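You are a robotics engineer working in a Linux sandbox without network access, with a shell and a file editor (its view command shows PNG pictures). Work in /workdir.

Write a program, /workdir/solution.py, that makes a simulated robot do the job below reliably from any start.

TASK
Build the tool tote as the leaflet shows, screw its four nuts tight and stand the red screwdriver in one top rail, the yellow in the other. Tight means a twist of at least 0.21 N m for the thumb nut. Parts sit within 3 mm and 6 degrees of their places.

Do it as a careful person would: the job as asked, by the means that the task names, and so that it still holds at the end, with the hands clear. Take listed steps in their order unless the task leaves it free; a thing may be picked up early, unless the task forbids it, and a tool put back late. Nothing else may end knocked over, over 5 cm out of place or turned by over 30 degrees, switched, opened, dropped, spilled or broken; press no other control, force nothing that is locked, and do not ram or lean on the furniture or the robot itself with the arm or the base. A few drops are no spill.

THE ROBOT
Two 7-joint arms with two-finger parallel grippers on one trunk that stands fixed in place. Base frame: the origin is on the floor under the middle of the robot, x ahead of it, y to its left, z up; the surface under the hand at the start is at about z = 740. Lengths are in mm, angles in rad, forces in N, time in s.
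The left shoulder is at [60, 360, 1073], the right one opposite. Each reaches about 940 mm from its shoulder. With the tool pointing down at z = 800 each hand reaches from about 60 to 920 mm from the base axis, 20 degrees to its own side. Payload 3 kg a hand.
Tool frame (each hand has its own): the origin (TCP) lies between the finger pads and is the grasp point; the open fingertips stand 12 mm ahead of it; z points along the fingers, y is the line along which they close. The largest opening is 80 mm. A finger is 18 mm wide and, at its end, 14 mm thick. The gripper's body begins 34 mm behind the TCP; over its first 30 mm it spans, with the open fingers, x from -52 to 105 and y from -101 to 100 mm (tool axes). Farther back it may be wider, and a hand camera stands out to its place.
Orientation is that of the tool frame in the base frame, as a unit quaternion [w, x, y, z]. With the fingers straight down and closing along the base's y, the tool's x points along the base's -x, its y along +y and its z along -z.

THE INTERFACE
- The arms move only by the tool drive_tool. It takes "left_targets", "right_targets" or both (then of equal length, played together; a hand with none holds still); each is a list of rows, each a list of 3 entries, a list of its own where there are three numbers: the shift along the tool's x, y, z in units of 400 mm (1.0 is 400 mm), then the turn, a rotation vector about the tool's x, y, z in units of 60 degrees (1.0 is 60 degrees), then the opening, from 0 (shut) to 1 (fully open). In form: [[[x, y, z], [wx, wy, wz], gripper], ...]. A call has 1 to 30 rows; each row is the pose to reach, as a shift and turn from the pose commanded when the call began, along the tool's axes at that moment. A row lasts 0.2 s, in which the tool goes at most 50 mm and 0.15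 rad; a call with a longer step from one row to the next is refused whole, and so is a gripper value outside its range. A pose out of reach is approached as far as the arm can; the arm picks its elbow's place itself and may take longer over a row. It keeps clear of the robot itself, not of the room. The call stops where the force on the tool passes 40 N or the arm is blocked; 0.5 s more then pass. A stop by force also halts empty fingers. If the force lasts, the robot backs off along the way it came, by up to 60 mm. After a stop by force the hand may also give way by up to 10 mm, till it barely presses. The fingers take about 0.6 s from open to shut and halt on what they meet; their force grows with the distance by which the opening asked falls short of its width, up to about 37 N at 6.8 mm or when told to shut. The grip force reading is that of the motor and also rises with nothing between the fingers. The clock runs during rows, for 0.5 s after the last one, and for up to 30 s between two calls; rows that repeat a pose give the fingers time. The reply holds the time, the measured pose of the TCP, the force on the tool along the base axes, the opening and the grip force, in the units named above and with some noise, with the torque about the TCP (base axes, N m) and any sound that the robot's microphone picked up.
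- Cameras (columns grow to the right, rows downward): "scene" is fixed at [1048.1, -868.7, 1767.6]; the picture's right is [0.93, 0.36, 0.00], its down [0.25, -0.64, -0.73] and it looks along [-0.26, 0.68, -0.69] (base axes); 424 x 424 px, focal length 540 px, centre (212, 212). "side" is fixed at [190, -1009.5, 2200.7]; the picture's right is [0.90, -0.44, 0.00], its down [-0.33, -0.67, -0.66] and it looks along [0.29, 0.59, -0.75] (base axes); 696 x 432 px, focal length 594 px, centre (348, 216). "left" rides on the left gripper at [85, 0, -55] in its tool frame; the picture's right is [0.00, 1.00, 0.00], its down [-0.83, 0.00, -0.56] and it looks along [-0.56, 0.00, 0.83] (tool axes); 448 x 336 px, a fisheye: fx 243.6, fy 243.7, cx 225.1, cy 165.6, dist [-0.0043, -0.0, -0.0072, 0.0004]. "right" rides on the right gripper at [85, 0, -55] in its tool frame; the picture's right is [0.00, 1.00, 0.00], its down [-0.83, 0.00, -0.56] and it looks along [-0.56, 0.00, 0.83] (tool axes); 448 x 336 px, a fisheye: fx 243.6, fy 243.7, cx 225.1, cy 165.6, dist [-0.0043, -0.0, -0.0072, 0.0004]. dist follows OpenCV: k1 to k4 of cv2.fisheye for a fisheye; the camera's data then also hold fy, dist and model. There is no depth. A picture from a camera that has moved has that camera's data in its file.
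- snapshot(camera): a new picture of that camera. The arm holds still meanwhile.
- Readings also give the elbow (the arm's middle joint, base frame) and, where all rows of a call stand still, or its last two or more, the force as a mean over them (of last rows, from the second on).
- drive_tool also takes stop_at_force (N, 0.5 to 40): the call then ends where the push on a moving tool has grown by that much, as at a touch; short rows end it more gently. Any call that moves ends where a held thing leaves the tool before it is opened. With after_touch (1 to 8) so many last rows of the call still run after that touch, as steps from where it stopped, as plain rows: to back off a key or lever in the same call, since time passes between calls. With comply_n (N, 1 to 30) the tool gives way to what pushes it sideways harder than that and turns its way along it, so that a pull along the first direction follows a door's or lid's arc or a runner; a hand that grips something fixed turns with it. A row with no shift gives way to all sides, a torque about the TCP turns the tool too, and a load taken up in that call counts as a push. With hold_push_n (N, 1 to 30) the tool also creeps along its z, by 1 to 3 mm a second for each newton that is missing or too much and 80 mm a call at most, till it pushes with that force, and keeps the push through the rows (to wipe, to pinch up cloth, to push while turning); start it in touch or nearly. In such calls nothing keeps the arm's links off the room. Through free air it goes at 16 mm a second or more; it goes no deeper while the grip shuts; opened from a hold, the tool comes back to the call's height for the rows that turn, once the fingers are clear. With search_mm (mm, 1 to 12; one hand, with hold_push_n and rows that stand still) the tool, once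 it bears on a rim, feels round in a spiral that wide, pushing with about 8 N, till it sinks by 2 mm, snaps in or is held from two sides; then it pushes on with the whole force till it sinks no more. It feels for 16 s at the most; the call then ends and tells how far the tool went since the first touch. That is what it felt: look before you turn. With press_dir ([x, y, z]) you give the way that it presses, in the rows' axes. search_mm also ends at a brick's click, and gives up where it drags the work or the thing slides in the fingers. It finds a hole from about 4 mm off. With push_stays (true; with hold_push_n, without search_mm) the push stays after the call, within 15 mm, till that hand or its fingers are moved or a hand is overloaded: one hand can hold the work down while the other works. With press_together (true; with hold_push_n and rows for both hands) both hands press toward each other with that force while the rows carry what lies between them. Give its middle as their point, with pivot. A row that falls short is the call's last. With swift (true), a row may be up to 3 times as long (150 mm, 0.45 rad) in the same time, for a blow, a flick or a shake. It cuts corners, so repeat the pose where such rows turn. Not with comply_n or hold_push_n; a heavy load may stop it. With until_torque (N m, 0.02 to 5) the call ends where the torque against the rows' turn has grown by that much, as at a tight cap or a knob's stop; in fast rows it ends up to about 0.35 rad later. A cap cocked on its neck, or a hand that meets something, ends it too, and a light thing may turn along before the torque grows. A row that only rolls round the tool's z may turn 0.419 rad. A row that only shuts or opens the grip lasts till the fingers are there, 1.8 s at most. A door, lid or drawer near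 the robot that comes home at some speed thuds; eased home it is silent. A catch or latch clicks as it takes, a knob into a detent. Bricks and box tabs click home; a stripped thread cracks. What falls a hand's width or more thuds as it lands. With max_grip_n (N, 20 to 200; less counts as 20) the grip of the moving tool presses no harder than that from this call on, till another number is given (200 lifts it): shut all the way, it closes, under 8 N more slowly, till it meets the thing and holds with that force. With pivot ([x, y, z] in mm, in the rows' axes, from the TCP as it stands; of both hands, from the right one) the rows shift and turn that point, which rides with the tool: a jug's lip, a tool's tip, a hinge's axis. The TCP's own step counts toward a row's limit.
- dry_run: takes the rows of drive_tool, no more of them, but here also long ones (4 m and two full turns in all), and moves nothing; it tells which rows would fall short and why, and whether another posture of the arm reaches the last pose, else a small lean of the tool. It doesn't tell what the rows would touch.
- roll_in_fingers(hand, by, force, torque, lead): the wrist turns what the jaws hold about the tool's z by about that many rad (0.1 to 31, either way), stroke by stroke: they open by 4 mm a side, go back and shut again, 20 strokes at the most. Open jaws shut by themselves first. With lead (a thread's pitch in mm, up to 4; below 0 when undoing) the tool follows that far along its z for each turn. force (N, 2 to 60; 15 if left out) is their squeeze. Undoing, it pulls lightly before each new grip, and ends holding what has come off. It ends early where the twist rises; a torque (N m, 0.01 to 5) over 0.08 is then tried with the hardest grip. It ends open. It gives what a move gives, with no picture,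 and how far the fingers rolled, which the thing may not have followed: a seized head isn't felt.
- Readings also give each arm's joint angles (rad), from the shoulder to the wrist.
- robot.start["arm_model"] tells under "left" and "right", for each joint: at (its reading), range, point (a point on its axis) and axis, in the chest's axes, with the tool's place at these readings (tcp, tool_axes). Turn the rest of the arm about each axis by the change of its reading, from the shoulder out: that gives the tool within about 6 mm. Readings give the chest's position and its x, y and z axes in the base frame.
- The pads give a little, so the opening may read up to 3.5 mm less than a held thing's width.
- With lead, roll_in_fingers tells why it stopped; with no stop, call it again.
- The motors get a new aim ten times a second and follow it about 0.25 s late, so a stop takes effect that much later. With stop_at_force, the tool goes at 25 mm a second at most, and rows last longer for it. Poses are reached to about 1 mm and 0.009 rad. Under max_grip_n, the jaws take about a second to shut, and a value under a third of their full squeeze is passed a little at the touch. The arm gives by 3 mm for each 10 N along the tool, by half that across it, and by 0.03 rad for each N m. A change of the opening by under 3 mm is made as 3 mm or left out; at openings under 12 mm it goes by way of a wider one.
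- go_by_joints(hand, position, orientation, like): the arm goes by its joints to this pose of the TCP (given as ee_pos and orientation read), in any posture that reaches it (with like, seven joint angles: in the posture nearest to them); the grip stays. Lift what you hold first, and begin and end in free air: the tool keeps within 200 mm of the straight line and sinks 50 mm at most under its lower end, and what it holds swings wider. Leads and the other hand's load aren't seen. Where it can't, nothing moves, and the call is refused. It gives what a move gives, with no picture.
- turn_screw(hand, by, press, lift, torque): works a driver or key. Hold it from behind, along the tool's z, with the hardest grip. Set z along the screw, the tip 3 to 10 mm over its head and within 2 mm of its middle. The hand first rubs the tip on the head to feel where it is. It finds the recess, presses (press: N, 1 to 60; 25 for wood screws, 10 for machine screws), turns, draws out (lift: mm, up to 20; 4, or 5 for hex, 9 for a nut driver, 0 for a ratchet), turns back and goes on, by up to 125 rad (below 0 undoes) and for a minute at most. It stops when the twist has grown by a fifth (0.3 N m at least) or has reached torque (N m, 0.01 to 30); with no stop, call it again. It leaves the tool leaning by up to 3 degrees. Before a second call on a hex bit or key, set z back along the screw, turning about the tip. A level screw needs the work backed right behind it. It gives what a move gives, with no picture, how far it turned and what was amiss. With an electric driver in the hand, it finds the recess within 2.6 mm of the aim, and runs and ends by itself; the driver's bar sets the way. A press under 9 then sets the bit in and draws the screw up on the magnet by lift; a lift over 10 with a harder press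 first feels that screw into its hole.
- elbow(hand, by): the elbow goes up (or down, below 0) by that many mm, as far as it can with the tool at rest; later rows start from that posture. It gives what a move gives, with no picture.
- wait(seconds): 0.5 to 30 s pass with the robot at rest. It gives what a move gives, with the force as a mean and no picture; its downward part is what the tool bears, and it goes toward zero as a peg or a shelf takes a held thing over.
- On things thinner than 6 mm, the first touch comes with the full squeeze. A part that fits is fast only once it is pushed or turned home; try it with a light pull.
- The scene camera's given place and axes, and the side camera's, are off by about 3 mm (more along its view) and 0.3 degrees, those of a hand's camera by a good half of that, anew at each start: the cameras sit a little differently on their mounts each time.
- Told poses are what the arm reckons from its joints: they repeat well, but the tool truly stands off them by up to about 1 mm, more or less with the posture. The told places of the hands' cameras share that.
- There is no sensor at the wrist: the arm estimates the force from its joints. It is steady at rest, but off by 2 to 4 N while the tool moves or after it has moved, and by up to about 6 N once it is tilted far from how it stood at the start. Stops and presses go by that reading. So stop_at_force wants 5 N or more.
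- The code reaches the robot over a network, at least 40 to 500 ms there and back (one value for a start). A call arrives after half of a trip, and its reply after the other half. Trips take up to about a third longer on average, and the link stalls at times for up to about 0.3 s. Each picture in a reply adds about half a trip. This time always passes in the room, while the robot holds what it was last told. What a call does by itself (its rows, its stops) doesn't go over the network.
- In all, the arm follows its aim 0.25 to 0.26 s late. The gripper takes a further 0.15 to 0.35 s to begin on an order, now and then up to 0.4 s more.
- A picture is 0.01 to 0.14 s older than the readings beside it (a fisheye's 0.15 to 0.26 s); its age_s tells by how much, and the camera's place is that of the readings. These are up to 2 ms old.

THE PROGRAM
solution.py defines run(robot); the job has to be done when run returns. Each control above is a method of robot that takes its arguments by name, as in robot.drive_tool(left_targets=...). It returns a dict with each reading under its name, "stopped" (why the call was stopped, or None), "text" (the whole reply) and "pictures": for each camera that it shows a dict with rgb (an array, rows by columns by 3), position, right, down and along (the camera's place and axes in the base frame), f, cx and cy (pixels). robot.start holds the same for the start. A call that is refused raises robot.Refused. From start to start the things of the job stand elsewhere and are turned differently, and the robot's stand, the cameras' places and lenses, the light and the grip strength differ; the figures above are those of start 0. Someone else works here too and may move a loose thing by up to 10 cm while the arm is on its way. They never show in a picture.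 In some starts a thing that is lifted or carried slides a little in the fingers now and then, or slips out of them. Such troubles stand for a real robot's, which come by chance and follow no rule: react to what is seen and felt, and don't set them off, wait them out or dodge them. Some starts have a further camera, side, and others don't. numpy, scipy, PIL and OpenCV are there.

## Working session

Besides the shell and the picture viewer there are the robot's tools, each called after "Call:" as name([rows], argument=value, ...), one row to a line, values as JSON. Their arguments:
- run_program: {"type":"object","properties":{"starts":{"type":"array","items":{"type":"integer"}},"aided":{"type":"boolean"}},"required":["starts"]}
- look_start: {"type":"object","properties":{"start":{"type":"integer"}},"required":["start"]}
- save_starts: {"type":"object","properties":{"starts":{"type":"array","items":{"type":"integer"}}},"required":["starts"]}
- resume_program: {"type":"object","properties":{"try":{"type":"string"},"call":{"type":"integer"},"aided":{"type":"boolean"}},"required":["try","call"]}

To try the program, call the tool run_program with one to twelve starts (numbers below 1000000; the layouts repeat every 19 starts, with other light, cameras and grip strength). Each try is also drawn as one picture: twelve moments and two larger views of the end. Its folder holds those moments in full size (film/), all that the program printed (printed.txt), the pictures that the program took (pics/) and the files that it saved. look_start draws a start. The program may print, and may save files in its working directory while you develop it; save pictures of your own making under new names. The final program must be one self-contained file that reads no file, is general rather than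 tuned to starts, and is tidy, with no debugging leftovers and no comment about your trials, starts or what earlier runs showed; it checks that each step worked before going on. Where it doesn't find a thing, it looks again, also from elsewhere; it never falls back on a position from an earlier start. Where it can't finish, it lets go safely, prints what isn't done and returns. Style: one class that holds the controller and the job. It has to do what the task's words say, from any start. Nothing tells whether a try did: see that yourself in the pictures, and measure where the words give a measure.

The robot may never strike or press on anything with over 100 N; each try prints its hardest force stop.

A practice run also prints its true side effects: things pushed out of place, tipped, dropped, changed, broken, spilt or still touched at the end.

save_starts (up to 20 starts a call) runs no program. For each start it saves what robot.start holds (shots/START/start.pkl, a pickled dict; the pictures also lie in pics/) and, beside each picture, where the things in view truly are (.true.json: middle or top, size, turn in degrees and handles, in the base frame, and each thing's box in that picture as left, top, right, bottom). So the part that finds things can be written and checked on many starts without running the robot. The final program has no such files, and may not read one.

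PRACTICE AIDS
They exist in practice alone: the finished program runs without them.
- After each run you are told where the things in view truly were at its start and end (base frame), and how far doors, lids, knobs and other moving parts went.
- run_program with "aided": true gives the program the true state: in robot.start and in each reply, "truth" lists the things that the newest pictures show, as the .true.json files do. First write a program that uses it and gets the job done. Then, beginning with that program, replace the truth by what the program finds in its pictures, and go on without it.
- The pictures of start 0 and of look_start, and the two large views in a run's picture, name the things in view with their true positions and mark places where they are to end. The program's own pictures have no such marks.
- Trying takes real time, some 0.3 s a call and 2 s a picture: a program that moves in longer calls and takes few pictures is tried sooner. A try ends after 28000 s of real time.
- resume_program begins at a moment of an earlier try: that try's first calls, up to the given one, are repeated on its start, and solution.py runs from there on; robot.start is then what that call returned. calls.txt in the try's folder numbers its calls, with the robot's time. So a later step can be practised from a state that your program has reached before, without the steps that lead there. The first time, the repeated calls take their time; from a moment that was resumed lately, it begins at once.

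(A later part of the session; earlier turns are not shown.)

```bash
cd /workdir; cat src/30_vision.py src/35_find.py src/40_paths.py
```

```text
# ---------------------------------------------------------------- pictures and edge fits

def make_view(picture, opening, mount):
    """A hand camera's picture with its pose; mount corrects the pose that came with it."""
    told = np.eye(4)
    told[:3, :3] = np.array([picture["right"], picture["down"], picture["along"]], float).T
    told[:3, 3] = picture["position"]
    view = SimpleNamespace(rgb=cv2.GaussianBlur(np.asarray(picture["rgb"], np.float32), (0, 0), 0.6),
                           told=told, pose=told @ mount, tool=told @ inv(CAMERA), hand=solid(PALM + fingers(opening)),
                           focal=np.array([picture["f"], picture["fy"]]), dist=np.array(picture["dist"], float),
                           centre=np.array([picture["cx"], picture["cy"]]))
    view.white = table_colour(view)
    return view


def pixels(view, q):
    """Where points given in the camera's frame lie in its fisheye picture."""
    r = np.hypot(q[..., 0], q[..., 1]) + 1e-9
    t = np.arctan2(r, q[..., 2])
    k, t2 = view.dist, t * t
    bent = t * (1 + t2 * (k[0] + t2 * (k[1] + t2 * (k[2] + t2 * k[3]))))
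    return view.centre + view.focal * q[..., :2] * (bent / r)[..., None]


def in_picture(view, uv, margin=4):
    h, w = view.rgb.shape[:2]
    return ((uv > margin) & (uv < (w - 1 - margin, h - 1 - margin))).all(-1) & \
        (np.linalg.norm(uv - view.centre, axis=-1) < 252 - margin)


def colours(view, uv):
    uv = uv.astype(np.float32)
    flat = uv.reshape(len(uv), -1, 2)
    return cv2.remap(view.rgb, flat, None, cv2.INTER_CUBIC, borderMode=cv2.BORDER_REPLICATE).reshape(*uv.shape[:-1], 3)


def seen_edges(view, shape, T, screens):
    """The edge pieces that the view shows of a shape at T; all poses are in the camera's frame."""
    eye = inv(T)[:3, 3]
    edges = [shape.edges]
    for x, y, z0, z1, r0, r1 in shape.rounds:
        to_eye = eye[:2] - (x, y)
        cosine = (r0 + (r1 - r0) * (eye[2] - z0) / (z1 - z0)) / np.hypot(*to_eye)
        for side in (1, -1) if abs(cosine) < 1 else ():
            a = np.arctan2(to_eye[1], to_eye[0]) + side * np.arccos(cosine)
            ends = [(x + r * np.cos(a), y + r * np.sin(a), z) for z, r in ((z0, r0), (z1, r1))]
            edges.append(np.array(line(*ends, 4)))
    edges = np.concatenate(edges)
    uv = pixels(view, carry(T, edges))
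    edges = edges[in_picture(view, uv).all(1) & (np.linalg.norm(uv[:, 1] - uv[:, 0], axis=1) > 1)]
    for other, place, grow in [(shape, T, -0.15)] + screens:
        local = inv(place) @ T
        inner = edges[:, :1] + (edges[:, 1:] - edges[:, :1]) * np.array([[0.1], [0.9]])
        hidden = screened(other, inv(place)[:3, 3], carry(local, inner).reshape(-1, 3), grow)
        edges = edges[~hidden.reshape(-1, 2).any(1)]
    return edges


def edge_profiles(terms, x, sigma, span):
    """Edge strength across each edge piece, every half pixel, and how the piece moves with x."""
    offsets = np.arange(-2 * span - 1, 2 * span + 2) / 2
    strength, slopes = [], []
    for view, shape, place, screens in terms:
        T = place(x)
        edges = seen_edges(view, shape, T, screens)
        if not len(edges):
            continue
        middle = edges.mean(1)
        run = pixels(view, carry(T, edges[:, :1] + (edges[:, 1:] - edges[:, :1]) * np.linspace(.15, .85, 5)[:, None]))
        across = unit(run[:, -1] - run[:, 0])[:, ::-1] * (1, -1)
        profile = colours(view, run[:, :, None] + offsets[:, None] * across[:, None, None]).mean(1)
        step = np.linalg.norm(profile[:, 2:] - profile[:, :-2], axis=2)
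        strength.append(step / np.sqrt(profile.mean((1, 2)).clip(0) + 20)[:, None])
        slope = np.zeros((len(edges), len(x)))
        for i in np.flatnonzero(sigma):
            moved = pixels(view, carry(place(x + 0.01 * np.eye(len(x))[i]), middle))
            slope[:, i] = 100 * ((moved - run[:, 2]) * across).sum(1)
        slopes.append(slope)
    if not strength:
        return np.zeros((0, len(offsets) - 2)), np.zeros((0, len(x)))
    return np.concatenate(strength), np.concatenate(slopes)


def best_shift(strength, slopes, sigma):
    """The change of the parameters that puts most edge pieces on edges of the picture."""
    rng = np.random.default_rng(0)
    worth = (strength ** 2 / (strength ** 2 + 1)).astype(np.float32)
    last = worth.shape[1] - 1
    rows = np.arange(len(worth))[:, None]
    speed = np.sqrt((slopes ** 2).mean(0)) + 1e-6
    trials = rng.normal(size=(2000, len(sigma))) * sigma
    for blur in (2.0, 1.0, 0.5, 0.3):
        soft = cv2.GaussianBlur(worth, (0, 0), 2 * blur, sigmaY=1e-3)
        at = np.clip(np.rint(2 * slopes @ trials.T + last / 2), 0, last).astype(int)
        score = soft[rows, at].mean(0) - 0.002 * ((trials / (sigma + 1e-9)) ** 2).sum(1)
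        best = trials[np.argsort(-score)[:40]]
        spread = np.minimum(0.5 * sigma, 0.8 * blur / speed)
        trials = np.r_[best, np.repeat(best, 25, 0) + rng.normal(size=(1000, len(sigma))) * spread]
    return best[0]


def align(terms, sigma):
    """Fit parameters of prior spread sigma so that model edges lie on picture edges.

    A term is (view, shape, place, screens), where place(x) is the shape's pose in the camera's frame.
    Gives the parameters, the share of edge pieces that were found, and the spread that is left.
    """
    sigma = np.array(sigma, float)
    x = np.zeros(len(sigma))
    prior = np.diag(1 / (sigma ** 2 + 1e-10))
    strength, slopes = edge_profiles(terms, x, sigma, 1)
    if len(strength) < 6:
        return x, 0.0, sigma
    span = int(np.clip(2.5 * np.percentile(np.linalg.norm(slopes * sigma, axis=1), 90), 3, 40))
    for size, share in ((span, 1.0), (4, min(1.0, 1.5 / span))):
        strength, slopes = edge_profiles(terms, x, sigma, size)
        if len(strength):
            x = x + best_shift(strength, slopes, sigma * share)
    for width in (1.2, 0.8, 0.6):
        strength, slopes = edge_profiles(terms, x, sigma, 3)
        if len(strength) < 6:
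            return x, 0.0, sigma
        left, mid, right = strength[:, :-2], strength[:, 1:-1], strength[:, 2:]
        offset = np.arange(-5, 6) / 2 + 0.25 * (left - right) / np.minimum(left + right - 2 * mid, -1e-6)
        peak = np.where((mid >= left) & (mid > right), mid, 0)
        pick = np.arange(len(peak)), np.argmax(peak * np.exp(-np.minimum((offset / (2 * width)) ** 2, 50)), 1)
        offset, peak = np.where(peak[pick] > 0, offset[pick], 9), peak[pick]
        change = np.zeros(len(x))
        for _ in range(6):
            miss = offset - slopes @ change
            weight = peak ** 2 / (peak ** 2 + 1) / (1 + (miss / width) ** 2) ** 2 / 0.5 ** 2
            normal = slopes.T @ (slopes * weight[:, None]) + prior
            change = np.linalg.solve(normal, slopes.T @ (weight * offset) - prior @ x)
        x = x + change
    found = (np.abs(miss) < 0.8) * peak ** 2 / (peak ** 2 + 0.25)
    return x, float(found.mean()), np.sqrt(np.diag(np.linalg.inv(normal)))


def screens_for(view, others):
    """The view's own hand and the other (shape, pose) pairs as things that hide, in the camera's frame."""
    to_camera = inv(view.pose)
    return [(view.hand, to_camera @ view.tool, 2.0)] + [(shape, to_camera @ T, 0.8) for shape, T in others]


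def fit_all(placed, views, sigma, others=()):
    """Refine (shape, pose) pairs as one rigid body; sigma is along and about the first one's axes.

    Gives the first one's new pose, the share of edge pieces that were found, and the spread that is left.
    """
    first = placed[0][1]
    terms = [(v, shape, lambda x, A=inv(v.pose) @ first, B=inv(first) @ T: A @ twist(x) @ B,
              screens_for(v, [*others, *placed[:i], *placed[i + 1:]]))
             for v in views for i, (shape, T) in enumerate(placed)]
    x, quality, spread = align(terms, sigma)
    return first @ twist(x), quality, spread


def fit(shape, T, views, sigma, others=()):
    return fit_all([(shape, T)], views, sigma, others)


# ---------------------------------------------------------------- finding parts in plan views

CELL = 2.0


def tint(rgb, colour):
    """Where a picture, in which the table is (1, 1, 1), has the colour."""
    r, g, b = np.moveaxis(rgb, -1, 0)
    if colour == "green":
        return g > 1.25 * r
    if colour == "red":
        return r > 2.2 * g
    if colour == "yellow":
        return (g > 2.8 * b) & (g > 0.72 * r)
    if colour == "wood":
        return (r > 1.3 * b) & (r > g) & (r < 2.2 * g)
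    return (colour == "black") & (np.maximum(np.abs(r - g), np.abs(b - g)) < 0.1 + 0.1 * g) & (g < 0.55)


def seen_on(view, points):
    """The colours, with the table as white, that the view shows at a grid of points, and where it sees them."""
    uv = pixels(view, carry(inv(view.pose), points))
    few = points[::4, ::4]
    hidden = screened(view.hand, LENS, carry(inv(view.tool), few.reshape(-1, 3)), 4).reshape(few.shape[:2])
    hidden = np.kron(hidden, np.ones((4, 4), bool))[:uv.shape[0], :uv.shape[1]]
    return colours(view, uv) / view.white, in_picture(view, uv) & ~hidden


def table_colour(view):
    points = np.stack(np.meshgrid(np.arange(540, 920, 8.0), np.arange(-480, 560, 8.0), TABLE), -1)[:, :, 0]
    view.white = 1.0
    rgb, ok = seen_on(view, points)
    rgb = rgb[ok] if ok.sum() > 50 else view.rgb.reshape(-1, 3)
    colourful = np.ptp(rgb, axis=1) / (rgb.sum(1) + 1) - rgb.sum(1) / 8000
    return np.median(rgb[colourful <= np.percentile(colourful, 30)], 0) + 1


def plan_view(views, xs, ys, z, colour):
    """Over a level plane: the edges that the views agree on, as doubled directions, and the colour's share."""
    points = np.stack(np.meshgrid(xs, ys, z, indexing="ij"), -1)[:, :, 0]
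    total = np.zeros((len(xs), len(ys), 3), np.float32)
    weights = np.full((len(xs), len(ys), 1), 1e-3, np.float32)
    for view in views:
        eye = view.pose[:3, 3]
        near = np.ix_(np.abs(xs - eye[0]) < 560, np.abs(ys - eye[1]) < 400)
        if min(points[near].shape[:2]) < 4 or eye[2] < z + 20:
            continue
        rgb, ok = seen_on(view, points[near])
        tone = np.sqrt(rgb.clip(0)).astype(np.float32)
        dx, dy = cv2.Sobel(tone, -1, 0, 1), cv2.Sobel(tone, -1, 1, 0)
        power = (dx ** 2 + dy ** 2).sum(2) + 0.4 ** 2
        field = np.dstack([(dx ** 2 - dy ** 2).sum(2) / power, 2 * (dx * dy).sum(2) / power, tint(rgb, colour)])
        weight = cv2.erode(ok.astype(np.float32), None) * (250 / np.linalg.norm(points[near] - eye, axis=2)) ** 3
        total[near] += field * weight[..., None]
        weights[near] += weight[..., None]
    return cv2.GaussianBlur(total / weights, (0, 0), 0.7)


def stencil(shape, top, yaw, half):
    """What plan_view shows around a shape whose top face lies in the plane."""
    out = np.zeros((2 * half + 1, 2 * half + 1, 3), np.float32)
    edges = carry(pose(yaw=yaw), shape.edges[(np.abs(shape.edges[:, :, 2] - top) < 0.1).all(1)])[:, :, :2]
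    run = edges[:, 1] - edges[:, 0]
    angle, length = 2 * np.arctan2(run[:, 0], -run[:, 1]), np.linalg.norm(run, axis=1)
    for share in np.linspace(0.0625, 0.9375, 8):
        i, j = np.rint((edges[:, 0] + share * run) / CELL + half).astype(int).T
        np.add.at(out[:, :, :2], (i, j), np.c_[np.cos(angle), np.sin(angle)] * length[:, None] / length.sum() / 8)
    cells = CELL * np.arange(-half, half + 1)
    grid = np.stack(np.meshgrid(cells, cells, top - 0.1, indexing="ij"), -1).reshape(-1, 3)
    gap = distance(shape, carry(pose(yaw=-yaw), grid)).reshape(out.shape[:2])
    inside, around = gap == 0, (gap > 3) & (gap < 9)
    out[:, :, 2] = 0.5 * (inside / inside.sum() - around / around.sum())
    return out


def candidates(views, kind, area, count):
    """The likeliest (score, pose) pairs for a part that stands as it was laid out."""
    shape, info = SHAPES[kind], KINDS[kind]
    radius = np.linalg.norm(SKINS[kind][:, :2], axis=1).max()
    half = int(radius / CELL) + 6
    xs, ys = (np.arange(lo - half * CELL, hi + half * CELL, CELL) for lo, hi in area)
    field = plan_view(views, xs, ys, TABLE + info.foot + info.level, info.colour)
    best, turn = -9.0, 0.0
    for yaw in np.arange(0, min(info.turn, 180) or 1, max(2.5, 210 / radius)):
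        score = cv2.matchTemplate(field, stencil(shape, info.level, yaw, half), cv2.TM_CCORR)
        best, turn = np.maximum(best, score), np.where(score > best, yaw, turn)
    found = []
    for _ in range(count):
        i, j = np.unravel_index(best.argmax(), best.shape)
        found.append((float(best[i, j]), pose(xs[i + half], ys[j + half], TABLE + info.foot, turn[i, j])))
        cv2.circle(best, (int(j), int(i)), int(min(1.5 * radius, 40) / CELL), -9.0, -1)
    return found


def nearest_views(views, kind, T, count=3):
    """The nearest views that show most of a part at T."""
    points = carry(T, SKINS[kind][::len(SKINS[kind]) // 30 + 1])

    def shown(view):
        free = ~screened(view.hand, LENS, carry(inv(view.tool), points), 2)
        return (free & in_picture(view, pixels(view, carry(inv(view.pose), points)))).mean()

    return sorted([v for v in views if shown(v) > 0.5], key=lambda v: np.linalg.norm(v.pose[:3, 3] - T[:3, 3]))[:count]


# ---------------------------------------------------------------- reach and paths

UPPER_ARM, FOREARM, WRIST_OFFSET, WRIST_TO_TCP = 326.6, 392.8, 88.0, 207.0
WRIST_MIDDLE, WRIST_SWING = 45.0, 164.0     # the last joint's range; its middle is turned toward the other arm


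# stretch: the mm that the arm could still go out; turn: the last joint's angle from its middle
Posture = namedtuple("Posture", "stretch turn wrist outward elbow")


def posture(shoulder, T):
    """How the arm stands, with its elbow up, when the tool is at T."""
    zx, zy, zz = T[:3, 2].tolist()
    flange = x, y, z = (T[:3, 3] - WRIST_TO_TCP * T[:3, 2] - shoulder).tolist()
    pitch, least = 0.0, math.asin(max(zz, -1.0)) + 0.2
    for _ in range(3):
        flat = math.cos(pitch) / math.hypot(x, y)
        along = flat * (x * zx + y * zy) + math.sin(pitch) * zz
        outward = flat * x - along * zx, flat * y - along * zy, math.sin(pitch) - along * zz
        scale = WRIST_OFFSET / math.hypot(*outward)
        x, y, z = (f - scale * o for f, o in zip(flange, outward))
        span = math.hypot(x, y, z)
        dip = math.acos(min(1.0, (FOREARM ** 2 + span ** 2 - UPPER_ARM ** 2) / (2 * FOREARM * span)))
        slope = math.asin(z / span) - dip
        pitch = max(min(slope - 0.21, 0.0), least)
    outward, flat = np.array(outward) * scale / WRIST_OFFSET, math.cos(slope) / math.hypot(x, y)
    last = math.degrees(math.atan2(outward @ T[:3, 1], -outward @ T[:3, 0]))
    wrist = shoulder + (x, y, z)
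    return Posture(UPPER_ARM + FOREARM - span, wrap(last - math.copysign(WRIST_MIDDLE, shoulder[1])),
                   wrist, outward, wrist - FOREARM * np.array([flat * x, flat * y, math.sin(slope)]))


def arm_gap(shoulder, T, points):
    """How close the wrist's housing and the forearm come to the points and the table."""
    arm = posture(shoulder, T)
    axis = np.cross(arm.outward, T[:3, 2])
    points = above(points, arm.wrist[2] - 125) - arm.wrist
    along = points @ axis
    around = np.sqrt(np.maximum((points ** 2).sum(1) - along ** 2, 0))
    gaps = [np.hypot(np.maximum(np.abs(along - 40) - 100, 0), np.maximum(around - 56, 0)).min(initial=99),
            arm.wrist[2] - 56 + min(140 * axis[2], -60 * axis[2]) - TABLE]
    for start in (20 * axis, 90 * axis):
        run = arm.elbow - arm.wrist - start
        share = np.clip((points - start) @ run / (run @ run), 0, 1)
        gaps.append(np.linalg.norm(points - start - share[:, None] * run, axis=1).min(initial=150) - 52)
    return min(gaps) - 4


def heap(*clouds):
    """Point clouds as one, the lowest points first."""
    points = np.concatenate([NOTHING, *clouds])
    return points[np.argsort(points[:, 2])]


def above(points, z):
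    return points[np.searchsorted(points[:, 2], z):]


def split(shoulder, T):
    """A tool pose as place, swing from upright, and a yaw that keeps within the last joint's range."""
    axis = np.cross(-UP, T[:3, 2])
    swing = unit(axis) * np.degrees(np.arctan2(np.linalg.norm(axis), -T[2, 2]))
    upright = twist([0, 0, 0, *-swing]) @ T @ inv(tool((0, 0, 0)))
    arm = T[:3, 3] - WRIST_TO_TCP * T[:3, 2] - shoulder
    about = np.degrees(np.arctan2(arm[1], arm[0])) - np.sign(shoulder[1]) * WRIST_MIDDLE - posture(shoulder, T).turn
    return np.r_[T[:3, 3], swing, about + wrap(yaw_of(upright) - about)]


def nearest_on(path, T):
    """The pose on a path that lies nearest to T."""
    poses = [A @ twist(share * untwist(inv(A) @ B)) for A, B in zip(path, path[1:]) for share in np.linspace(0, 1, 21)]
    return min(poses, key=lambda P: np.linalg.norm(untwist(inv(P) @ T)))


def between(shoulder, A, B, step=40.0, turn=7.5):
    """Tool poses from A to B, evenly spaced."""
    a, b = split(shoulder, A), split(shoulder, B)
    change = b - a
    n = int(max(np.linalg.norm(change[:3]) / step, (np.linalg.norm(change[3:6]) + abs(change[6])) / turn)) + 1
    return [twist(x[:6]) @ tool((0, 0, 0), x[6]) for x in np.linspace(a, b, n + 1)[1:]]
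```

```bash
cd /workdir; cat src/50_arms.py src/55_look.py
```

```text
# ---------------------------------------------------------------- the job

HANDS = ("left", "right")
OTHER = {"left": "right", "right": "left"}
SIDE = {"left": 1, "right": -1}
WORKTOP = ((530, 990), (-680, 680))
NEAR_EDGE, RIGHT_EDGE = 520.0, -480.0                       # the table reaches at least this far
LEAFLET_FOOT, LEAFLET_END = 935.0, -215.0                   # the leaflet leans back from beyond this x, left of this y
SITE = pose(630, -20, TABLE, 90)                            # about where both hands reach all of the tote
HOVER = 30.0                                                # how far above its entry a part is first looked at
DITHER = [(0, 0, 0), (0, 0, 0), (0.7, 0, 0), (-0.7, 0, 0), (0, 0.7, 0), (0, -0.7, 0), (0, 0, 0.5), (0, 0, -0.5)]

# cost: of the grasp itself; cramp: what little room and a long way add to it
Hold = namedtuple("Hold", "hand grasp cost cramp")


class Trouble(Exception):
    """A step did not go as planned."""


class ToteBuilder:
    def __init__(self, robot):
        self.robot = robot
        self.now = robot.start
        chest = np.eye(4)
        chest[:3, :3], chest[:3, 3] = np.array(self.now["chest axes"]).T, self.now["chest position"]
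        self.shoulder = {h: carry(chest, robot.start["arm_model"][h]["point"][1]) for h in HANDS}
        self.bias = {h: np.zeros(3) for h in HANDS}         # the tool's reading less its place by the camera's data
        self.aim = {h: self.tcp(h) for h in HANDS}          # the pose last commanded
        self.opening = {h: 80.0 for h in HANDS}
        self.mount = {h: np.eye(4) for h in HANDS}          # how each camera truly sits
        self.calibrated = {h: False for h in HANDS}
        self.held = {h: None for h in HANDS}
        self.floor = None
        self.loose = []                                     # parts on the table
        self.built = [SimpleNamespace(kind="floor", seat=pose())]       # parts in the tote
        self.stands = []                                    # the boards' rack and the screwdrivers' block
        self.block_home = None                              # where the block stood, while it is pulled aside
        self.drag = None                                    # how the floor is going to be dragged
        self.sited = False                                  # whether the floor lies where it is to stay

    # ------------------------------------------------------------ the arms

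    def tcp(self, hand):
        w, *xyz = self.now[hand + "_orientation"]
        T = pose(*self.now[hand + "_ee_pos"] - self.bias[hand])
        T[:3, :3] = Rotation.from_quat([*xyz, w]).as_matrix()
        return T

    def width(self, hand):
        return self.now[hand + "_gripper_width"]

    def bearing(self, hand, point):
        arm = point - self.shoulder[hand]
        return np.degrees(np.arctan2(arm[1], arm[0]))

    def reaches(self, hand, T, spare=4.0):
        arm = posture(self.shoulder[hand], T)
        return spare < arm.stretch < 460 and abs(arm.turn) < WRIST_SWING - 15

    def pulled_in(self, hand, T, spare=4.0):
        """T, drawn toward the shoulder as far as the arm's length asks."""
        inward = unit((self.shoulder[hand] - T[:3, 3]) * (1, 1, 0))
        for _ in range(3):
            T = pose(*inward * max(0.0, spare - posture(self.shoulder[hand], T).stretch)) @ T
        return T

    def drive(self, hand, path, openings=None, **options):
        """Take the tool through the poses, one to a row. Tells whether it was stopped by a force."""
        openings = openings or [self.opening[hand]] * len(path)
        self.opening[hand] = openings[-1]
        for first in range(0, len(path), 20):
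            start, part = self.aim[hand], path[first:first + 20]
            steps = [untwist(inv(start) @ T) for T in part]
            rows = [[(s[:3] / 400).tolist(), (s[3:] / 60).tolist(), w / 80] for s, w in zip(steps, openings[first:])]
            self.now = self.robot.drive_tool(**{hand + "_targets": rows}, **options)
            stopped, tcp = self.now["stopped"], self.tcp(hand)
            touched = bool(stopped) and "as much as was asked" in self.now["text"]
            self.aim[hand] = nearest_on([start] + part, tcp) if touched else part[-1]
            miss = untwist(inv(self.aim[hand]) @ tcp)
            shift, turn = np.linalg.norm(miss[:3]), np.linalg.norm(miss[3:])
            short = "out of reach" in self.now["text"]
            if short or (stopped and not touched) or (not touched and (shift > 1.8 or turn > 1)):
                self.aim[hand] = tcp
            self.check_grip(hand)
            if short or (not options and (stopped or shift > 12 or turn > 5)):
                raise Trouble(f"the {hand} arm did not get where it was sent")
            if stopped:
                return True
        return False

    def check_grip(self, hand):
        part = self.held[hand]
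        if part and self.width(hand) < KINDS[part.kind].width - 4.5 - KINDS[part.kind].width / 8:
            self.held[hand], self.aim[hand] = None, self.tcp(hand)
            raise Trouble(f"a {KINDS[part.kind].name} slipped out of the fingers")

    def move(self, hand, T, step=40.0, turn=7.5, rest=0, **options):
        return self.drive(hand, between(self.shoulder[hand], self.aim[hand], T, step, turn) + [T] * rest, **options)

    def feel(self, hand, T, force):
        """Go straight to T till the tool meets this force; slowly at both ends, where it is likely to."""
        start = self.aim[hand]
        length, gone, shares = max(apart3(start, T), 1.0), 0.0, []
        while gone < length:
            gone += 2.5 if gone < 9 or gone > length - 14 else 5.0
            shares.append(min(1.0, gone / length))
        path = [start @ twist(share * untwist(inv(start) @ T)) for share in shares]
        return self.drive(hand, path + [T], stop_at_force=force)

    def grip(self, hand, opening):
        self.opening[hand] = float(opening)
        self.drive(hand, [self.aim[hand]] * 2)
        return self.width(hand)

    def settle(self, hand, T, points, within=0.45):
        """Move to T, and correct till these points of the tool's frame are where they should be."""
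        for _ in range(4):
            self.move(hand, T, step=15, rest=1)
            miss = np.linalg.norm((carry(self.tcp(hand), points) - carry(T, points))[:, :2], axis=1).max()
            if miss < within:
                break
            self.aim[hand] = T @ twist(0.6 * untwist(inv(T) @ self.tcp(hand)))

    def travel(self, hand, T, rest=0):
        """Take the hand to T over everything on the table, with the other hand out of the way."""
        other = OTHER[hand]
        if not self.held[other] and apart(self.aim[other], self.home(other)) > 8 and apart(T, self.home(hand)) > 8:
            self.travel(other, self.home(other))
        shoulder, start, part = self.shoulder[hand], self.aim[hand], self.held[hand]
        cloud = self.cloud()
        low = 835 + (start[2, 3] - (start @ part.grasp)[2, 3]) if part else 935
        for height in np.arange(max(low, min(start[2, 3], T[2, 3])), 1150, 20):
            A, B = (raised(P, max(0.0, height - P[2, 3])) for P in (start, T))
            across = [self.pulled_in(hand, P) for P in [A] + between(shoulder, A, B, 36)]
            if all(self.room(hand, P, 80, cloud, part) > 20 for P in across):
                break
        path = between(shoulder, start, across[0], 30) + across[1:] + between(shoulder, across[-1], T, 30)
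        self.drive(hand, [self.pulled_in(hand, P, 2) for P in path] + [T] * rest)

    def home(self, hand):
        return tool((430, SIDE[hand] * 480, 1050))

    # ------------------------------------------------------------ room for the hand

    def things(self, *but):
        """Everything on the table as (kind, pose)."""
        parts = [(p.kind, p.pose) for p in self.loose + self.stands if not any(p is b for b in but)]
        built = [p for p in self.built if self.floor is not None and not any(p is b for b in but)]
        return parts + [(p.kind, self.floor @ p.seat) for p in built]

    def cloud(self, *but):
        return heap(*(carry(T, SKINS[kind]) for kind, T in self.things(*but)))

    def room(self, hand, T, opening, cloud, part=None):
        """The gap, up to 25 mm, that the hand at T and the part in it leave to the table and the cloud's points."""
        corners = carry(T, RIG_CORNERS)
        lowest = corners[:, 2].min()
        leaflet = np.maximum(LEAFLET_FOOT + 0.3 * (corners[:, 2] - TABLE) - corners[:, 0], LEAFLET_END - corners[:, 1])
        gaps = [25, lowest - TABLE, leaflet.min() + 10, arm_gap(self.shoulder[hand], T, cloud)]
        bodies = [(RIG, T, lowest), (Shape((), np.array(fingers(opening)), ()), T, T[2, 3] - 20)]
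        if part:
            bodies.append((SHAPES[part.kind], T @ part.grasp, carry(T @ part.grasp, SKINS[part.kind])[:, 2].min()))
        for shape, place, bottom in bodies:
            points = carry(inv(place), above(cloud, bottom - 25))
            reach = np.abs(shape.boxes).max((0, 1), initial=40) + 25
            gaps.append(distance(shape, points[(np.abs(points[:, :2]) < reach[:2]).all(1)]).min(initial=25))
        return min(gaps)

    # ------------------------------------------------------------ looking

    def look(self, hand):
        picture = self.robot.snapshot(camera=hand)["pictures"][hand]
        view = make_view(picture, self.width(hand), self.mount[hand])
        view.by = hand
        change = self.tcp(hand)[:3, 3] - view.tool[:3, 3]
        self.bias[hand] = self.bias[hand] + change
        self.aim[hand] = pose(*-change) @ self.aim[hand]
        return view

    def look_from(self, hand, T):
        self.travel(hand, self.pulled_in(hand, T, 8), rest=2)
        return self.look(hand)

    def sweep(self, hand, shift=0.0):
        """Pictures of the hand's half of the table: along its near edge, and back along the far one."""
        self.opening[hand] = 80.0
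        ys = SIDE[hand] * (np.array([520, 350, 180, 10]) - shift)
        stations = [(650 + shift, y, 975, -15) for y in ys] + [(830 - shift, y, 955, 10) for y in ys[::-1]]
        return [self.look_from(hand, tool((x, y, z), self.bearing(hand, (x, y, z)) / 2, lean))
                for x, y, z, lean in stations]

    def calibrate(self, hand):
        """Find how the camera sits on the hand from pictures of the floor with only the last joint turned."""
        spot = self.pulled_in(hand, tool((*self.floor[:2, 3], 935)), 30)[:3, 3]
        shots = []
        for turn in (-90, 0, 90, 180):
            view = self.look_from(hand, tool(spot, self.bearing(hand, spot) - SIDE[hand] * turn))
            T, quality, spread = fit(SHAPES["floor"], self.floor, [view], (4, 4, 3, 0.4, 0.4, 1.5))
            if quality > 0.55 and spread[:3].max() < 0.5:
                shots.append((view.told, inv(view.pose) @ T))
        if len(shots) < 3:
            return False
        points = [(x, y, z) for x, y in RODS for z in (DECK, ROD_TOP)]

        def misses(x):
            floor = carry(self.floor @ pose(x[6], x[7], 0, x[8]), points)
            gaps = [carry(told @ twist(x) @ seen, points) - floor for told, seen in shots]
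            return np.r_[np.ravel(gaps), x[:3] / 2, x[3:6] / 0.2]

        x = least_squares(misses, np.zeros(9)).x
        self.mount[hand] = twist(x)
        self.floor = self.floor @ pose(x[6], x[7], 0, x[8])
        return True

    def screens(self, T, *but):
        return [(SHAPES[kind], place) for kind, place in self.things(*but) if apart(place, T) < 260]

    def find(self, views, kind, count=1, area=WORKTOP):
        """The poses of up to so many parts of a kind that stand outside the tote, the surest first."""
        found = []
        for score, T in candidates(views, kind, area, count + 4):
            if kind != "floor" and (np.abs((inv(self.floor) @ T)[:2, 3]) < (137, 82)).all():
                continue
            near = nearest_views(views, kind, T)
            shape = self.tote() if kind == "floor" else SHAPES[kind]
            ways = [T, T @ pose(yaw=180)] if kind in ("rail", "floor") else [T]
            foot = [(SHAPES["rack"], raised(T, -6))] if kind in BOARDS else []
            sigma = (6 if kind in BOARDS else 3, 3, 0, 0, 0, 3 if KINDS[kind].turn else 0)
            T, quality, _ = max((fit(shape, P, near, sigma, foot) for P in ways), key=lambda f: f[1])
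            if score * quality > KINDS[kind].sure:
                found.append((score * quality, T))
        return [T for _, T in sorted(found, key=lambda f: -f[0])[:count]]

    def wanted(self, kind):
        """The seats of a kind that are still empty."""
        return [seat for seat in KINDS[kind].seats
                if not any(p.kind == kind and apart(p.seat, seat) < 10 for p in self.built)]

    def find_boards(self, views):
        """The rack and the boards that are still wanted, traced from the tall handle board."""
        for handle in self.find(views, "handle"):
            ways = [handle @ pose(yaw=a) @ inv(IN_RACK[-1][1]) for a in (0, 180)]
            load = merged([(SHAPES[kind], place) for kind, place in IN_RACK if self.wanted(kind)])
            rack = max((fit(load, T, nearest_views(views, "rack", T, 4), (3, 2, 0, 0, 0, 1.5), [(SHAPES["rack"], T)])
                        for T in ways), key=lambda f: f[1])[0]
            self.stands.append(SimpleNamespace(kind="rack", pose=rack))
            for kind in BOARDS:
                fits = []
                for place in [place for k, place in IN_RACK if k == kind]:
                    others = [(SHAPES[k], rack @ P) for k, P in IN_RACK if P is not place and self.wanted(k)]
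                    near = nearest_views(views, kind, rack @ place, 4)
                    fits.append(fit(SHAPES[kind], rack @ place, near, (20, 1, 0, 1, 0, 0.5),
                                    others + [(SHAPES["rack"], rack)]))
                fits = sorted(fits, key=lambda f: -f[1])[:len(self.wanted(kind))]
                self.loose += [SimpleNamespace(kind=kind, pose=T) for T, quality, _ in fits if quality > 0.3]

    def recognise(self, views):
        """Find all that is not yet in the tote. Tells whether nothing is missing."""
        self.loose, self.stands = [], []
        if self.wanted("handle"):
            self.find_boards(views)
        for kind in SMALL + DRIVERS:
            if self.wanted(kind):
                self.loose += [SimpleNamespace(kind=kind, pose=T) for T in self.find(views, kind, len(self.wanted(kind)))]
        feet = np.array([p.pose[:2, 3] for p in self.loose if p.kind in DRIVERS])
        if len(feet) == 2:
            along = np.degrees(np.arctan2(*(feet[1] - feet[0])[::-1]))
            self.stands.append(SimpleNamespace(kind="block", pose=pose(*feet.mean(0), TABLE, along)))
        return all(sum(p.kind == kind for p in self.loose) == len(self.wanted(kind)) for kind in KINDS)

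    def tote(self):
        """All that is built, as one shape in the floor's frame."""
        return merged([(SHAPES[p.kind], p.seat) for p in self.built])

    def survey(self):
        """Look the whole table over, from other places too while something is missing."""
        views = []
        for shift in (0, 60, -50):
            views += [view for hand in HANDS for view in self.sweep(hand, shift)]
            floors = self.find(views, "floor")
            if not floors:
                continue
            self.floor = floors[0]
            for hand in HANDS[::-1]:
                self.calibrated[hand] = self.calibrated[hand] or self.calibrate(hand)
            for view in views:
                view.pose = view.told @ self.mount[view.by]
            if self.recognise(views) and all(self.calibrated.values()):
                return
        raise Trouble("not all parts can be found")

    def sight(self, hand, part, spread):
        """Refine a loose part's pose from a new picture; a board's together with its neighbours in the rack."""
        view, info = self.look(hand), KINDS[part.kind]
        start = upright(part.pose)
        if part.kind in BOARDS:
            rest = [p for p in self.loose if p.kind in BOARDS and p is not part]
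            placed = [(SHAPES[part.kind], start)] + [(SHAPES[p.kind], p.pose) for p in rest]
            T, quality, left = fit_all(placed, [view], (spread, spread, 0.3, 0.1, 0.1, spread / 4),
                                       self.screens(start, part, *rest))
            log("rack", untwist(inv(start) @ T), round(quality, 2), left)
            for p in rest + [p for p in self.stands if p.kind == "rack"]:
                p.pose = pose(*(T @ inv(start) @ p.pose)[:2, 3], p.pose[2, 3], yaw_of(T @ inv(start) @ p.pose))
            start, spread = T, 0.4
        lean = 1.0 if part.kind in BOARDS + DRIVERS else 0.1
        sigma = (spread, spread, 0.3, lean, lean if part.kind in DRIVERS else 0.1, spread / 2 if info.turn else 0)
        T, quality, left = fit(SHAPES[part.kind], start, [view], sigma, self.screens(start, part))
        log("sight", part.kind, untwist(inv(part.pose) @ T), round(quality, 2), left)
        if quality < 0.3:
            raise Trouble(f"a {info.name} is not where it was")
        part.pose = T

    def tote_in(self, view, spread):
        """Where a picture shows the tote."""
        held = [(SHAPES[p.kind], self.tcp(h) @ p.grasp) for h, p in self.held.items() if p]
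        other = solid(PALM + fingers(self.width(OTHER[view.by]))), self.tcp(OTHER[view.by])
        sigma = (spread, spread, 1, 0.2, 0.2, spread / 3)
        T, quality, left = fit(self.tote(), self.floor, [view], sigma, held + [other])
        log("tote", view.by, untwist(inv(self.floor) @ T), round(quality, 2), left)
        if quality < 0.3:
            raise Trouble("the tote is not where it was")
        return T

    def lookout(self, hand):
        """A pose from which the hand sees, from the side, what the other hand holds."""
        holder, part = self.aim[OTHER[hand]], self.held[OTHER[hand]]
        target = carry(holder @ part.grasp, (0, 0, 20))
        ahead = LENS + 340 * np.array([-np.sin(np.radians(52)), 0, np.cos(np.radians(52))])
        cloud = self.cloud()
        spots = [tool(target, yaw, lean) @ pose(*-ahead) for yaw in range(-150, 151, 15) for lean in (25, 15)]
        spots = [T for T in spots if SIDE[hand] * (T[1, 3] - holder[1, 3]) > 80 and self.reaches(hand, T, 15)
                 and self.room(hand, T, 80, cloud) > 20]
        return min(spots, default=None, key=lambda T: abs(T[:2, 1] @ holder[:2, 1]) + apart(T, self.home(hand)) / 1000
                   - T[2, 2] * 2)

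    def side_views(self, hand, spread):
        """The other hand's picture, if it stands by to look, placed so that it agrees on where the tote is."""
        if apart(self.aim[OTHER[hand]], self.home(OTHER[hand])) < 8:
            return []
        view = self.look(OTHER[hand])
        view.pose = self.floor @ inv(self.tote_in(view, spread)) @ view.pose
        return [view]

    def sight_held(self, views, spread):
        """Refine how the held part sits in the fingers, which leave it free only between their pads."""
        own, part = views[0], self.held[views[0].by]
        tote = [(self.tote(), self.floor)]
        terms = [(v, SHAPES[part.kind], lambda x, A=inv(v.pose) @ own.tool: A @ twist(x) @ part.grasp,
                  screens_for(v, tote if v is own else tote + [(own.hand, own.tool)])) for v in views]
        best = None
        for size in (spread, 7):
            found = align(terms, (size, 0.4, size, min(size, 3) if part.kind in DRIVERS else 0.4, size, 0.4))
            log("held", part.kind, found[0], round(found[1], 2), found[2])
            best = found if best is None or found[1] > best[1] + 0.1 else best
            if best[1] > 0.7:
                break
        if best[1] < 0.3:
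            raise Trouble(f"a {KINDS[part.kind].name} has moved in the fingers")
        part.grasp = twist(best[0]) @ part.grasp
```

```bash
cd /workdir; cat src/60_plan.py
```

```text
    # ------------------------------------------------------------ planning

    def way_cost(self, hand, way, opening, cloud, least):
        """What it costs for the hand to pass these poses with little room; 0 if it can't."""
        if not all(self.reaches(hand, T) for T in way):
            return 0.0
        gap = 25.0
        for T in way:
            gap = min(gap, self.room(hand, T, opening, cloud))
            if gap < least:
                return 0.0
        return (26 - gap) / 10

    def approach(self, hand, part, grasp):
        """The poses that the hand passes to take a part."""
        T = part.pose @ grasp
        return [T, T @ pose(z=-45), self.pulled_in(hand, T @ pose(z=-110), 6), raised(T, lift(part.kind))]

    def holds(self, part, cloud, hands=HANDS, ways=None):
        """The ways to get hold of a part, those with the cheapest grasp first."""
        for (cost, grasp), hand in itertools.product(ways or GRASPS[part.kind], hands):
            T = part.pose @ grasp
            tight = self.reaches(hand, T) and self.way_cost(hand, self.approach(hand, part, grasp), gape(part.kind), cloud, 4)
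            if tight:
                yield Hold(hand, grasp, cost, tight + abs(T[1, 3] - self.shoulder[hand][1]) / 1000)

    def plan(self, part, places, entry, hands=HANDS, ways=None, keep_off=NOTHING):
        """The cheapest move of a part to one of the (cost, pose) places, from that height straight down."""
        cloud, best = self.cloud(part), None
        there = heap(cloud, keep_off)
        for hand, grasp, cost, cramp in self.holds(part, cloud, hands, ways):
            if best and cost + 1 > best.cost:
                break
            held, first = squared(grasp), split(self.shoulder[hand], part.pose @ grasp)[6]
            for (extra, place), turn in itertools.product(places, turns(part.kind)):
                T = place @ turn @ held
                facing = (self.floor[:2, 3] - T[:2, 3]) @ T[:2, 0] / 300 if entry else 0.0
                total = cost + cramp + extra + 0.5 + facing
                if (best and total >= best.cost) or not self.reaches(hand, T):
                    continue
                total += abs(split(self.shoulder[hand], T)[6] - first) / 300
                if best and total >= best.cost:
                    continue
                way = [raised(T, h) for h in (0, entry / 2, entry + HOVER)] + [T @ pose(z=-30)]
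                tight = self.way_cost(hand, way, KINDS[part.kind].width + 12, there, 2.5)
                if tight and (not best or total + tight / 2 < best.cost):
                    best = SimpleNamespace(cost=total + tight / 2, part=part, hand=hand, grasp=grasp, place=place @ turn)
        return best

    def plan_seat(self, part):
        """The cheapest move of a part into the tote."""
        places = [(0.0, self.floor @ seat) for seat in self.wanted(part.kind)]
        return self.plan(part, places, KINDS[part.kind].entry, ways=UPRIGHT_ON_NUT if part.kind == "nut" else None)

    def handy(self, part, keep_off):
        """Whether the right hand could pick a part up with little lean if these points were in the way too."""
        ways = [way for way in GRASPS[part.kind] if way[0] < (1 if part.kind == "nut" else 5)]
        return any(self.holds(part, heap(self.cloud(part), keep_off), ["right"], ways))

    def hemmed(self, part, tote):
        """Whether the screwdrivers and the finished tote will leave the hands too little room at a part."""
        fixed = heap(tote, *(carry(p.pose, SKINS[p.kind]) for p in self.loose + self.stands
                             if p.kind in DRIVERS + ("block",)))
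        return not any(hold.cramp < 2.2 and hold.cost < 9 for hold in self.holds(part, fixed))

    def if_moved(self, parts, shift, test, part):
        """What the test would say of a part if these parts were shifted."""
        poses = [p.pose for p in parts]
        for p in parts:
            p.pose = shift @ p.pose
        answer = test(part)
        for p, T in zip(parts, poses):
            p.pose = T
        return answer

    def if_at(self, part, place, test):
        return self.if_moved([part], place @ inv(part.pose), test, part)

    def plan_aside(self, part, keep_off, good):
        """The cheapest move of a part to a free spot that passes the test, away from these points."""
        if not any(self.holds(part, self.cloud(part))):
            return None
        tree = cKDTree(np.r_[self.cloud(part), keep_off][:, :2])
        rim, places = footprint(part.kind), []
        for x, y, yaw in itertools.product(range(550, 860, 20), range(-450, 460, 20),
                                           range(0, KINDS[part.kind].turn or 1, 45)):
            T = pose(x, y, TABLE, yaw)
            points = carry(T, rim)[:, :2]
            gap = tree.query(points, distance_upper_bound=60)[0].min()
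            if gap > 20 and (points > (NEAR_EDGE + 10, RIGHT_EDGE + 10)).all() and points[:, 0].max() < LEAFLET_FOOT - 20:
                places.append((max(0, 50 - gap) / 15 + apart(T, part.pose) / 400 + max(0, y + 150) / 200, T))
        places = (p for p in sorted(places, key=lambda p: p[0])[:400] if self.if_at(part, p[1], good))
        for _ in range(8):
            move = self.plan(part, list(itertools.islice(places, 8)), 0, keep_off=keep_off)
            if move:
                return move
        return None

    def plan_slide(self, part, ways, shifts, good):
        """The first of these slides, as (x, y, yaw) in the part's frame, after which it passes the test."""
        cloud = self.cloud(part)
        around = self.cloud(part, *[p for p in self.stands if p.kind == "rack" and part.kind in BOARDS])
        tree, rim = cKDTree(around[:, :2]), footprint(part.kind)
        slack = min(8.0, tree.query(carry(part.pose, rim)[:, :2])[0].min() - 2)
        starts = list(itertools.islice(self.holds(part, cloud, ways=ways), 8))
        for shift in shifts if starts else ():
            route = [part.pose @ pose(x, y, 0, yaw) for x, y, yaw in np.linspace((0, 0, 0), shift, 9)[1:]]
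            rims = np.array([carry(T, rim)[:, :2] for T in route])
            if tree.query(rims)[0].min() < slack or (rims[-1] < (NEAR_EDGE, RIGHT_EDGE)).any():
                continue
            for hand, grasp, _, _ in starts:
                if self.way_cost(hand, [T @ grasp for T in route[1::2]], gape(part.kind), cloud, 4):
                    if self.if_at(part, route[-1], good):
                        return SimpleNamespace(part=part, hand=hand, grasp=grasp, place=route[-1])
                    break
        return None

    def block_load(self):
        """The screwdrivers' block and the screwdrivers in it."""
        return [p for p in self.stands + self.loose if p.kind in ("block",) + DRIVERS]

    def small(self, *but):
        return [p for p in self.loose if p.kind in SMALL and not any(p is b for b in but)]

    def plan_pull(self, shift):
        """A pull of the screwdrivers' block along its length by the screwdriver that goes ahead, small parts apart."""
        block, *drivers = load = self.block_load()
        driver = max(drivers, key=lambda p: p.pose[:2, 3] @ shift)
        route = [pose(*shift * share) for share in (0.25, 0.5, 0.75, 1.0)]
        swept = np.concatenate([carry(T @ block.pose, footprint("block")) for T in route])
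        around = self.cloud(*load, *self.small())
        right = min([RIGHT_EDGE] + [T[1, 3] for _, T in self.things()]) - 30
        if (swept[:, :2] > (NEAR_EDGE, right)).all() and cKDTree(around[:, :2]).query(swept[:, :2])[0].min() > 8:
            for hand, grasp, _, _ in self.holds(driver, self.cloud(driver)):
                if self.way_cost(hand, [T @ driver.pose @ grasp for T in route], gape("red"), self.cloud(*load), 4):
                    return SimpleNamespace(part=driver, hand=hand, grasp=grasp, shift=route[-1], swept=swept)
        return None

    def site_cost(self, T):
        """How badly the floor at T suits: the right hand turns all nuts, the left one brings all boards."""
        def lack(hand, seats, height):
            spots = [(T @ seat)[:3, 3] + (0, 0, height) for seat in seats]
            return max(0.0, 15 - min(posture(self.shoulder[hand], tool(p)).stretch for p in spots))

        points = carry(T, FLOOR_RIM)
        tall = [carry(p.pose, (x, 0, 0)) for p in self.loose if p.kind in DRIVERS + ("handle",)
                for x in ((-60, 0, 60) if p.kind == "handle" else (0,))]
        crowded = max([0.0] + [135 - np.linalg.norm((points - p)[:, :2], axis=1).min() for p in tall])
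        return lack("right", KINDS["nut"].seats, 15) + lack("left", KINDS["short"].seats, 62) / 5 + \
            max(0.0, NEAR_EDGE - points[:, 0].min()) + crowded / 10

    def routes(self):
        """Ways to drag the floor to a good site, as lists of its poses, the best first."""
        fixed = cKDTree(np.concatenate([carry(p.pose, SKINS[p.kind]) for p in self.stands])[:, :2])
        small = [carry(p.pose, footprint(p.kind)) for p in self.small()]
        start = np.r_[self.floor[:2, 3], yaw_of(self.floor)]
        slack = min(20.0, fixed.query(carry(self.floor, FLOOR_RIM)[:, :2])[0].min() - 1)
        sites = []
        for x, y, yaw in itertools.product((612, 630, 650, 670), range(-150, 70, 20), range(0, 180, 10)):
            T = pose(x, y, TABLE, yaw)
            gap = fixed.query(carry(T, FLOOR_RIM)[:, :2])[0].min()
            if gap > 20:
                sites.append((self.site_cost(T) + max(0, 50 - gap) / 20, np.array([x, y, yaw], float)))
        found = []
        for (cost, end), half in itertools.product(sorted(sites, key=lambda s: s[0])[:30], (0, 180)):
            end = np.r_[end[:2], start[2] + wrap(end[2] + half - start[2])]
            if abs(end[2] - start[2]) > 125:
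                continue
            for shares in ((0.5, 0.5, 0.5), (0.5, 0.9, 0.1), (0.9, 0.5, 0.1), (0.1, 0.9, 0.3), (0.9, 0.9, 0.2)):
                via = start + (end - start) * shares
                steps = np.r_[np.linspace(start, via, 6)[1:], np.linspace(via, end, 6)[1:]]
                route = [pose(x, y, TABLE, yaw) for x, y, yaw in steps]
                rims = np.array([carry(T, FLOOR_RIM)[:, :2] for T in route])
                if fixed.query(rims)[0].min() > slack and rims[..., 0].min() > NEAR_EDGE - 40:
                    blocked = sum(in_way(route, points) for points in small)
                    found.append((cost + blocked + abs(end[2] - start[2]) / 60 + np.std(shares), route))
        return [route for _, route in sorted(found, key=lambda f: f[0])]

    def plan_drag(self):
        """A route for the floor, and the post, hand and grasp to drag it by."""
        posts = [p for p in self.built if p.kind == "post"]
        cloud = heap(*(carry(p.pose, SKINS[p.kind]) for p in self.loose if p.kind in DRIVERS + BOARDS))
        for route in self.routes()[:25]:
            for (cost, grasp), post, hand in itertools.product(GRASPS["post"], posts, HANDS[::-1]):
                way = [self.floor @ post.seat @ grasp @ pose(z=-110)] + \
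                    [T @ post.seat @ grasp for T in [self.floor] + route]
                yaws = [split(self.shoulder[hand], T)[6] for T in way]
                if cost < 7 and np.abs(np.diff(yaws)).max() < 90 and self.way_cost(hand, way, 52, cloud, 10):
                    return SimpleNamespace(route=route, post=post, hand=hand, grasp=grasp)
        return None
```

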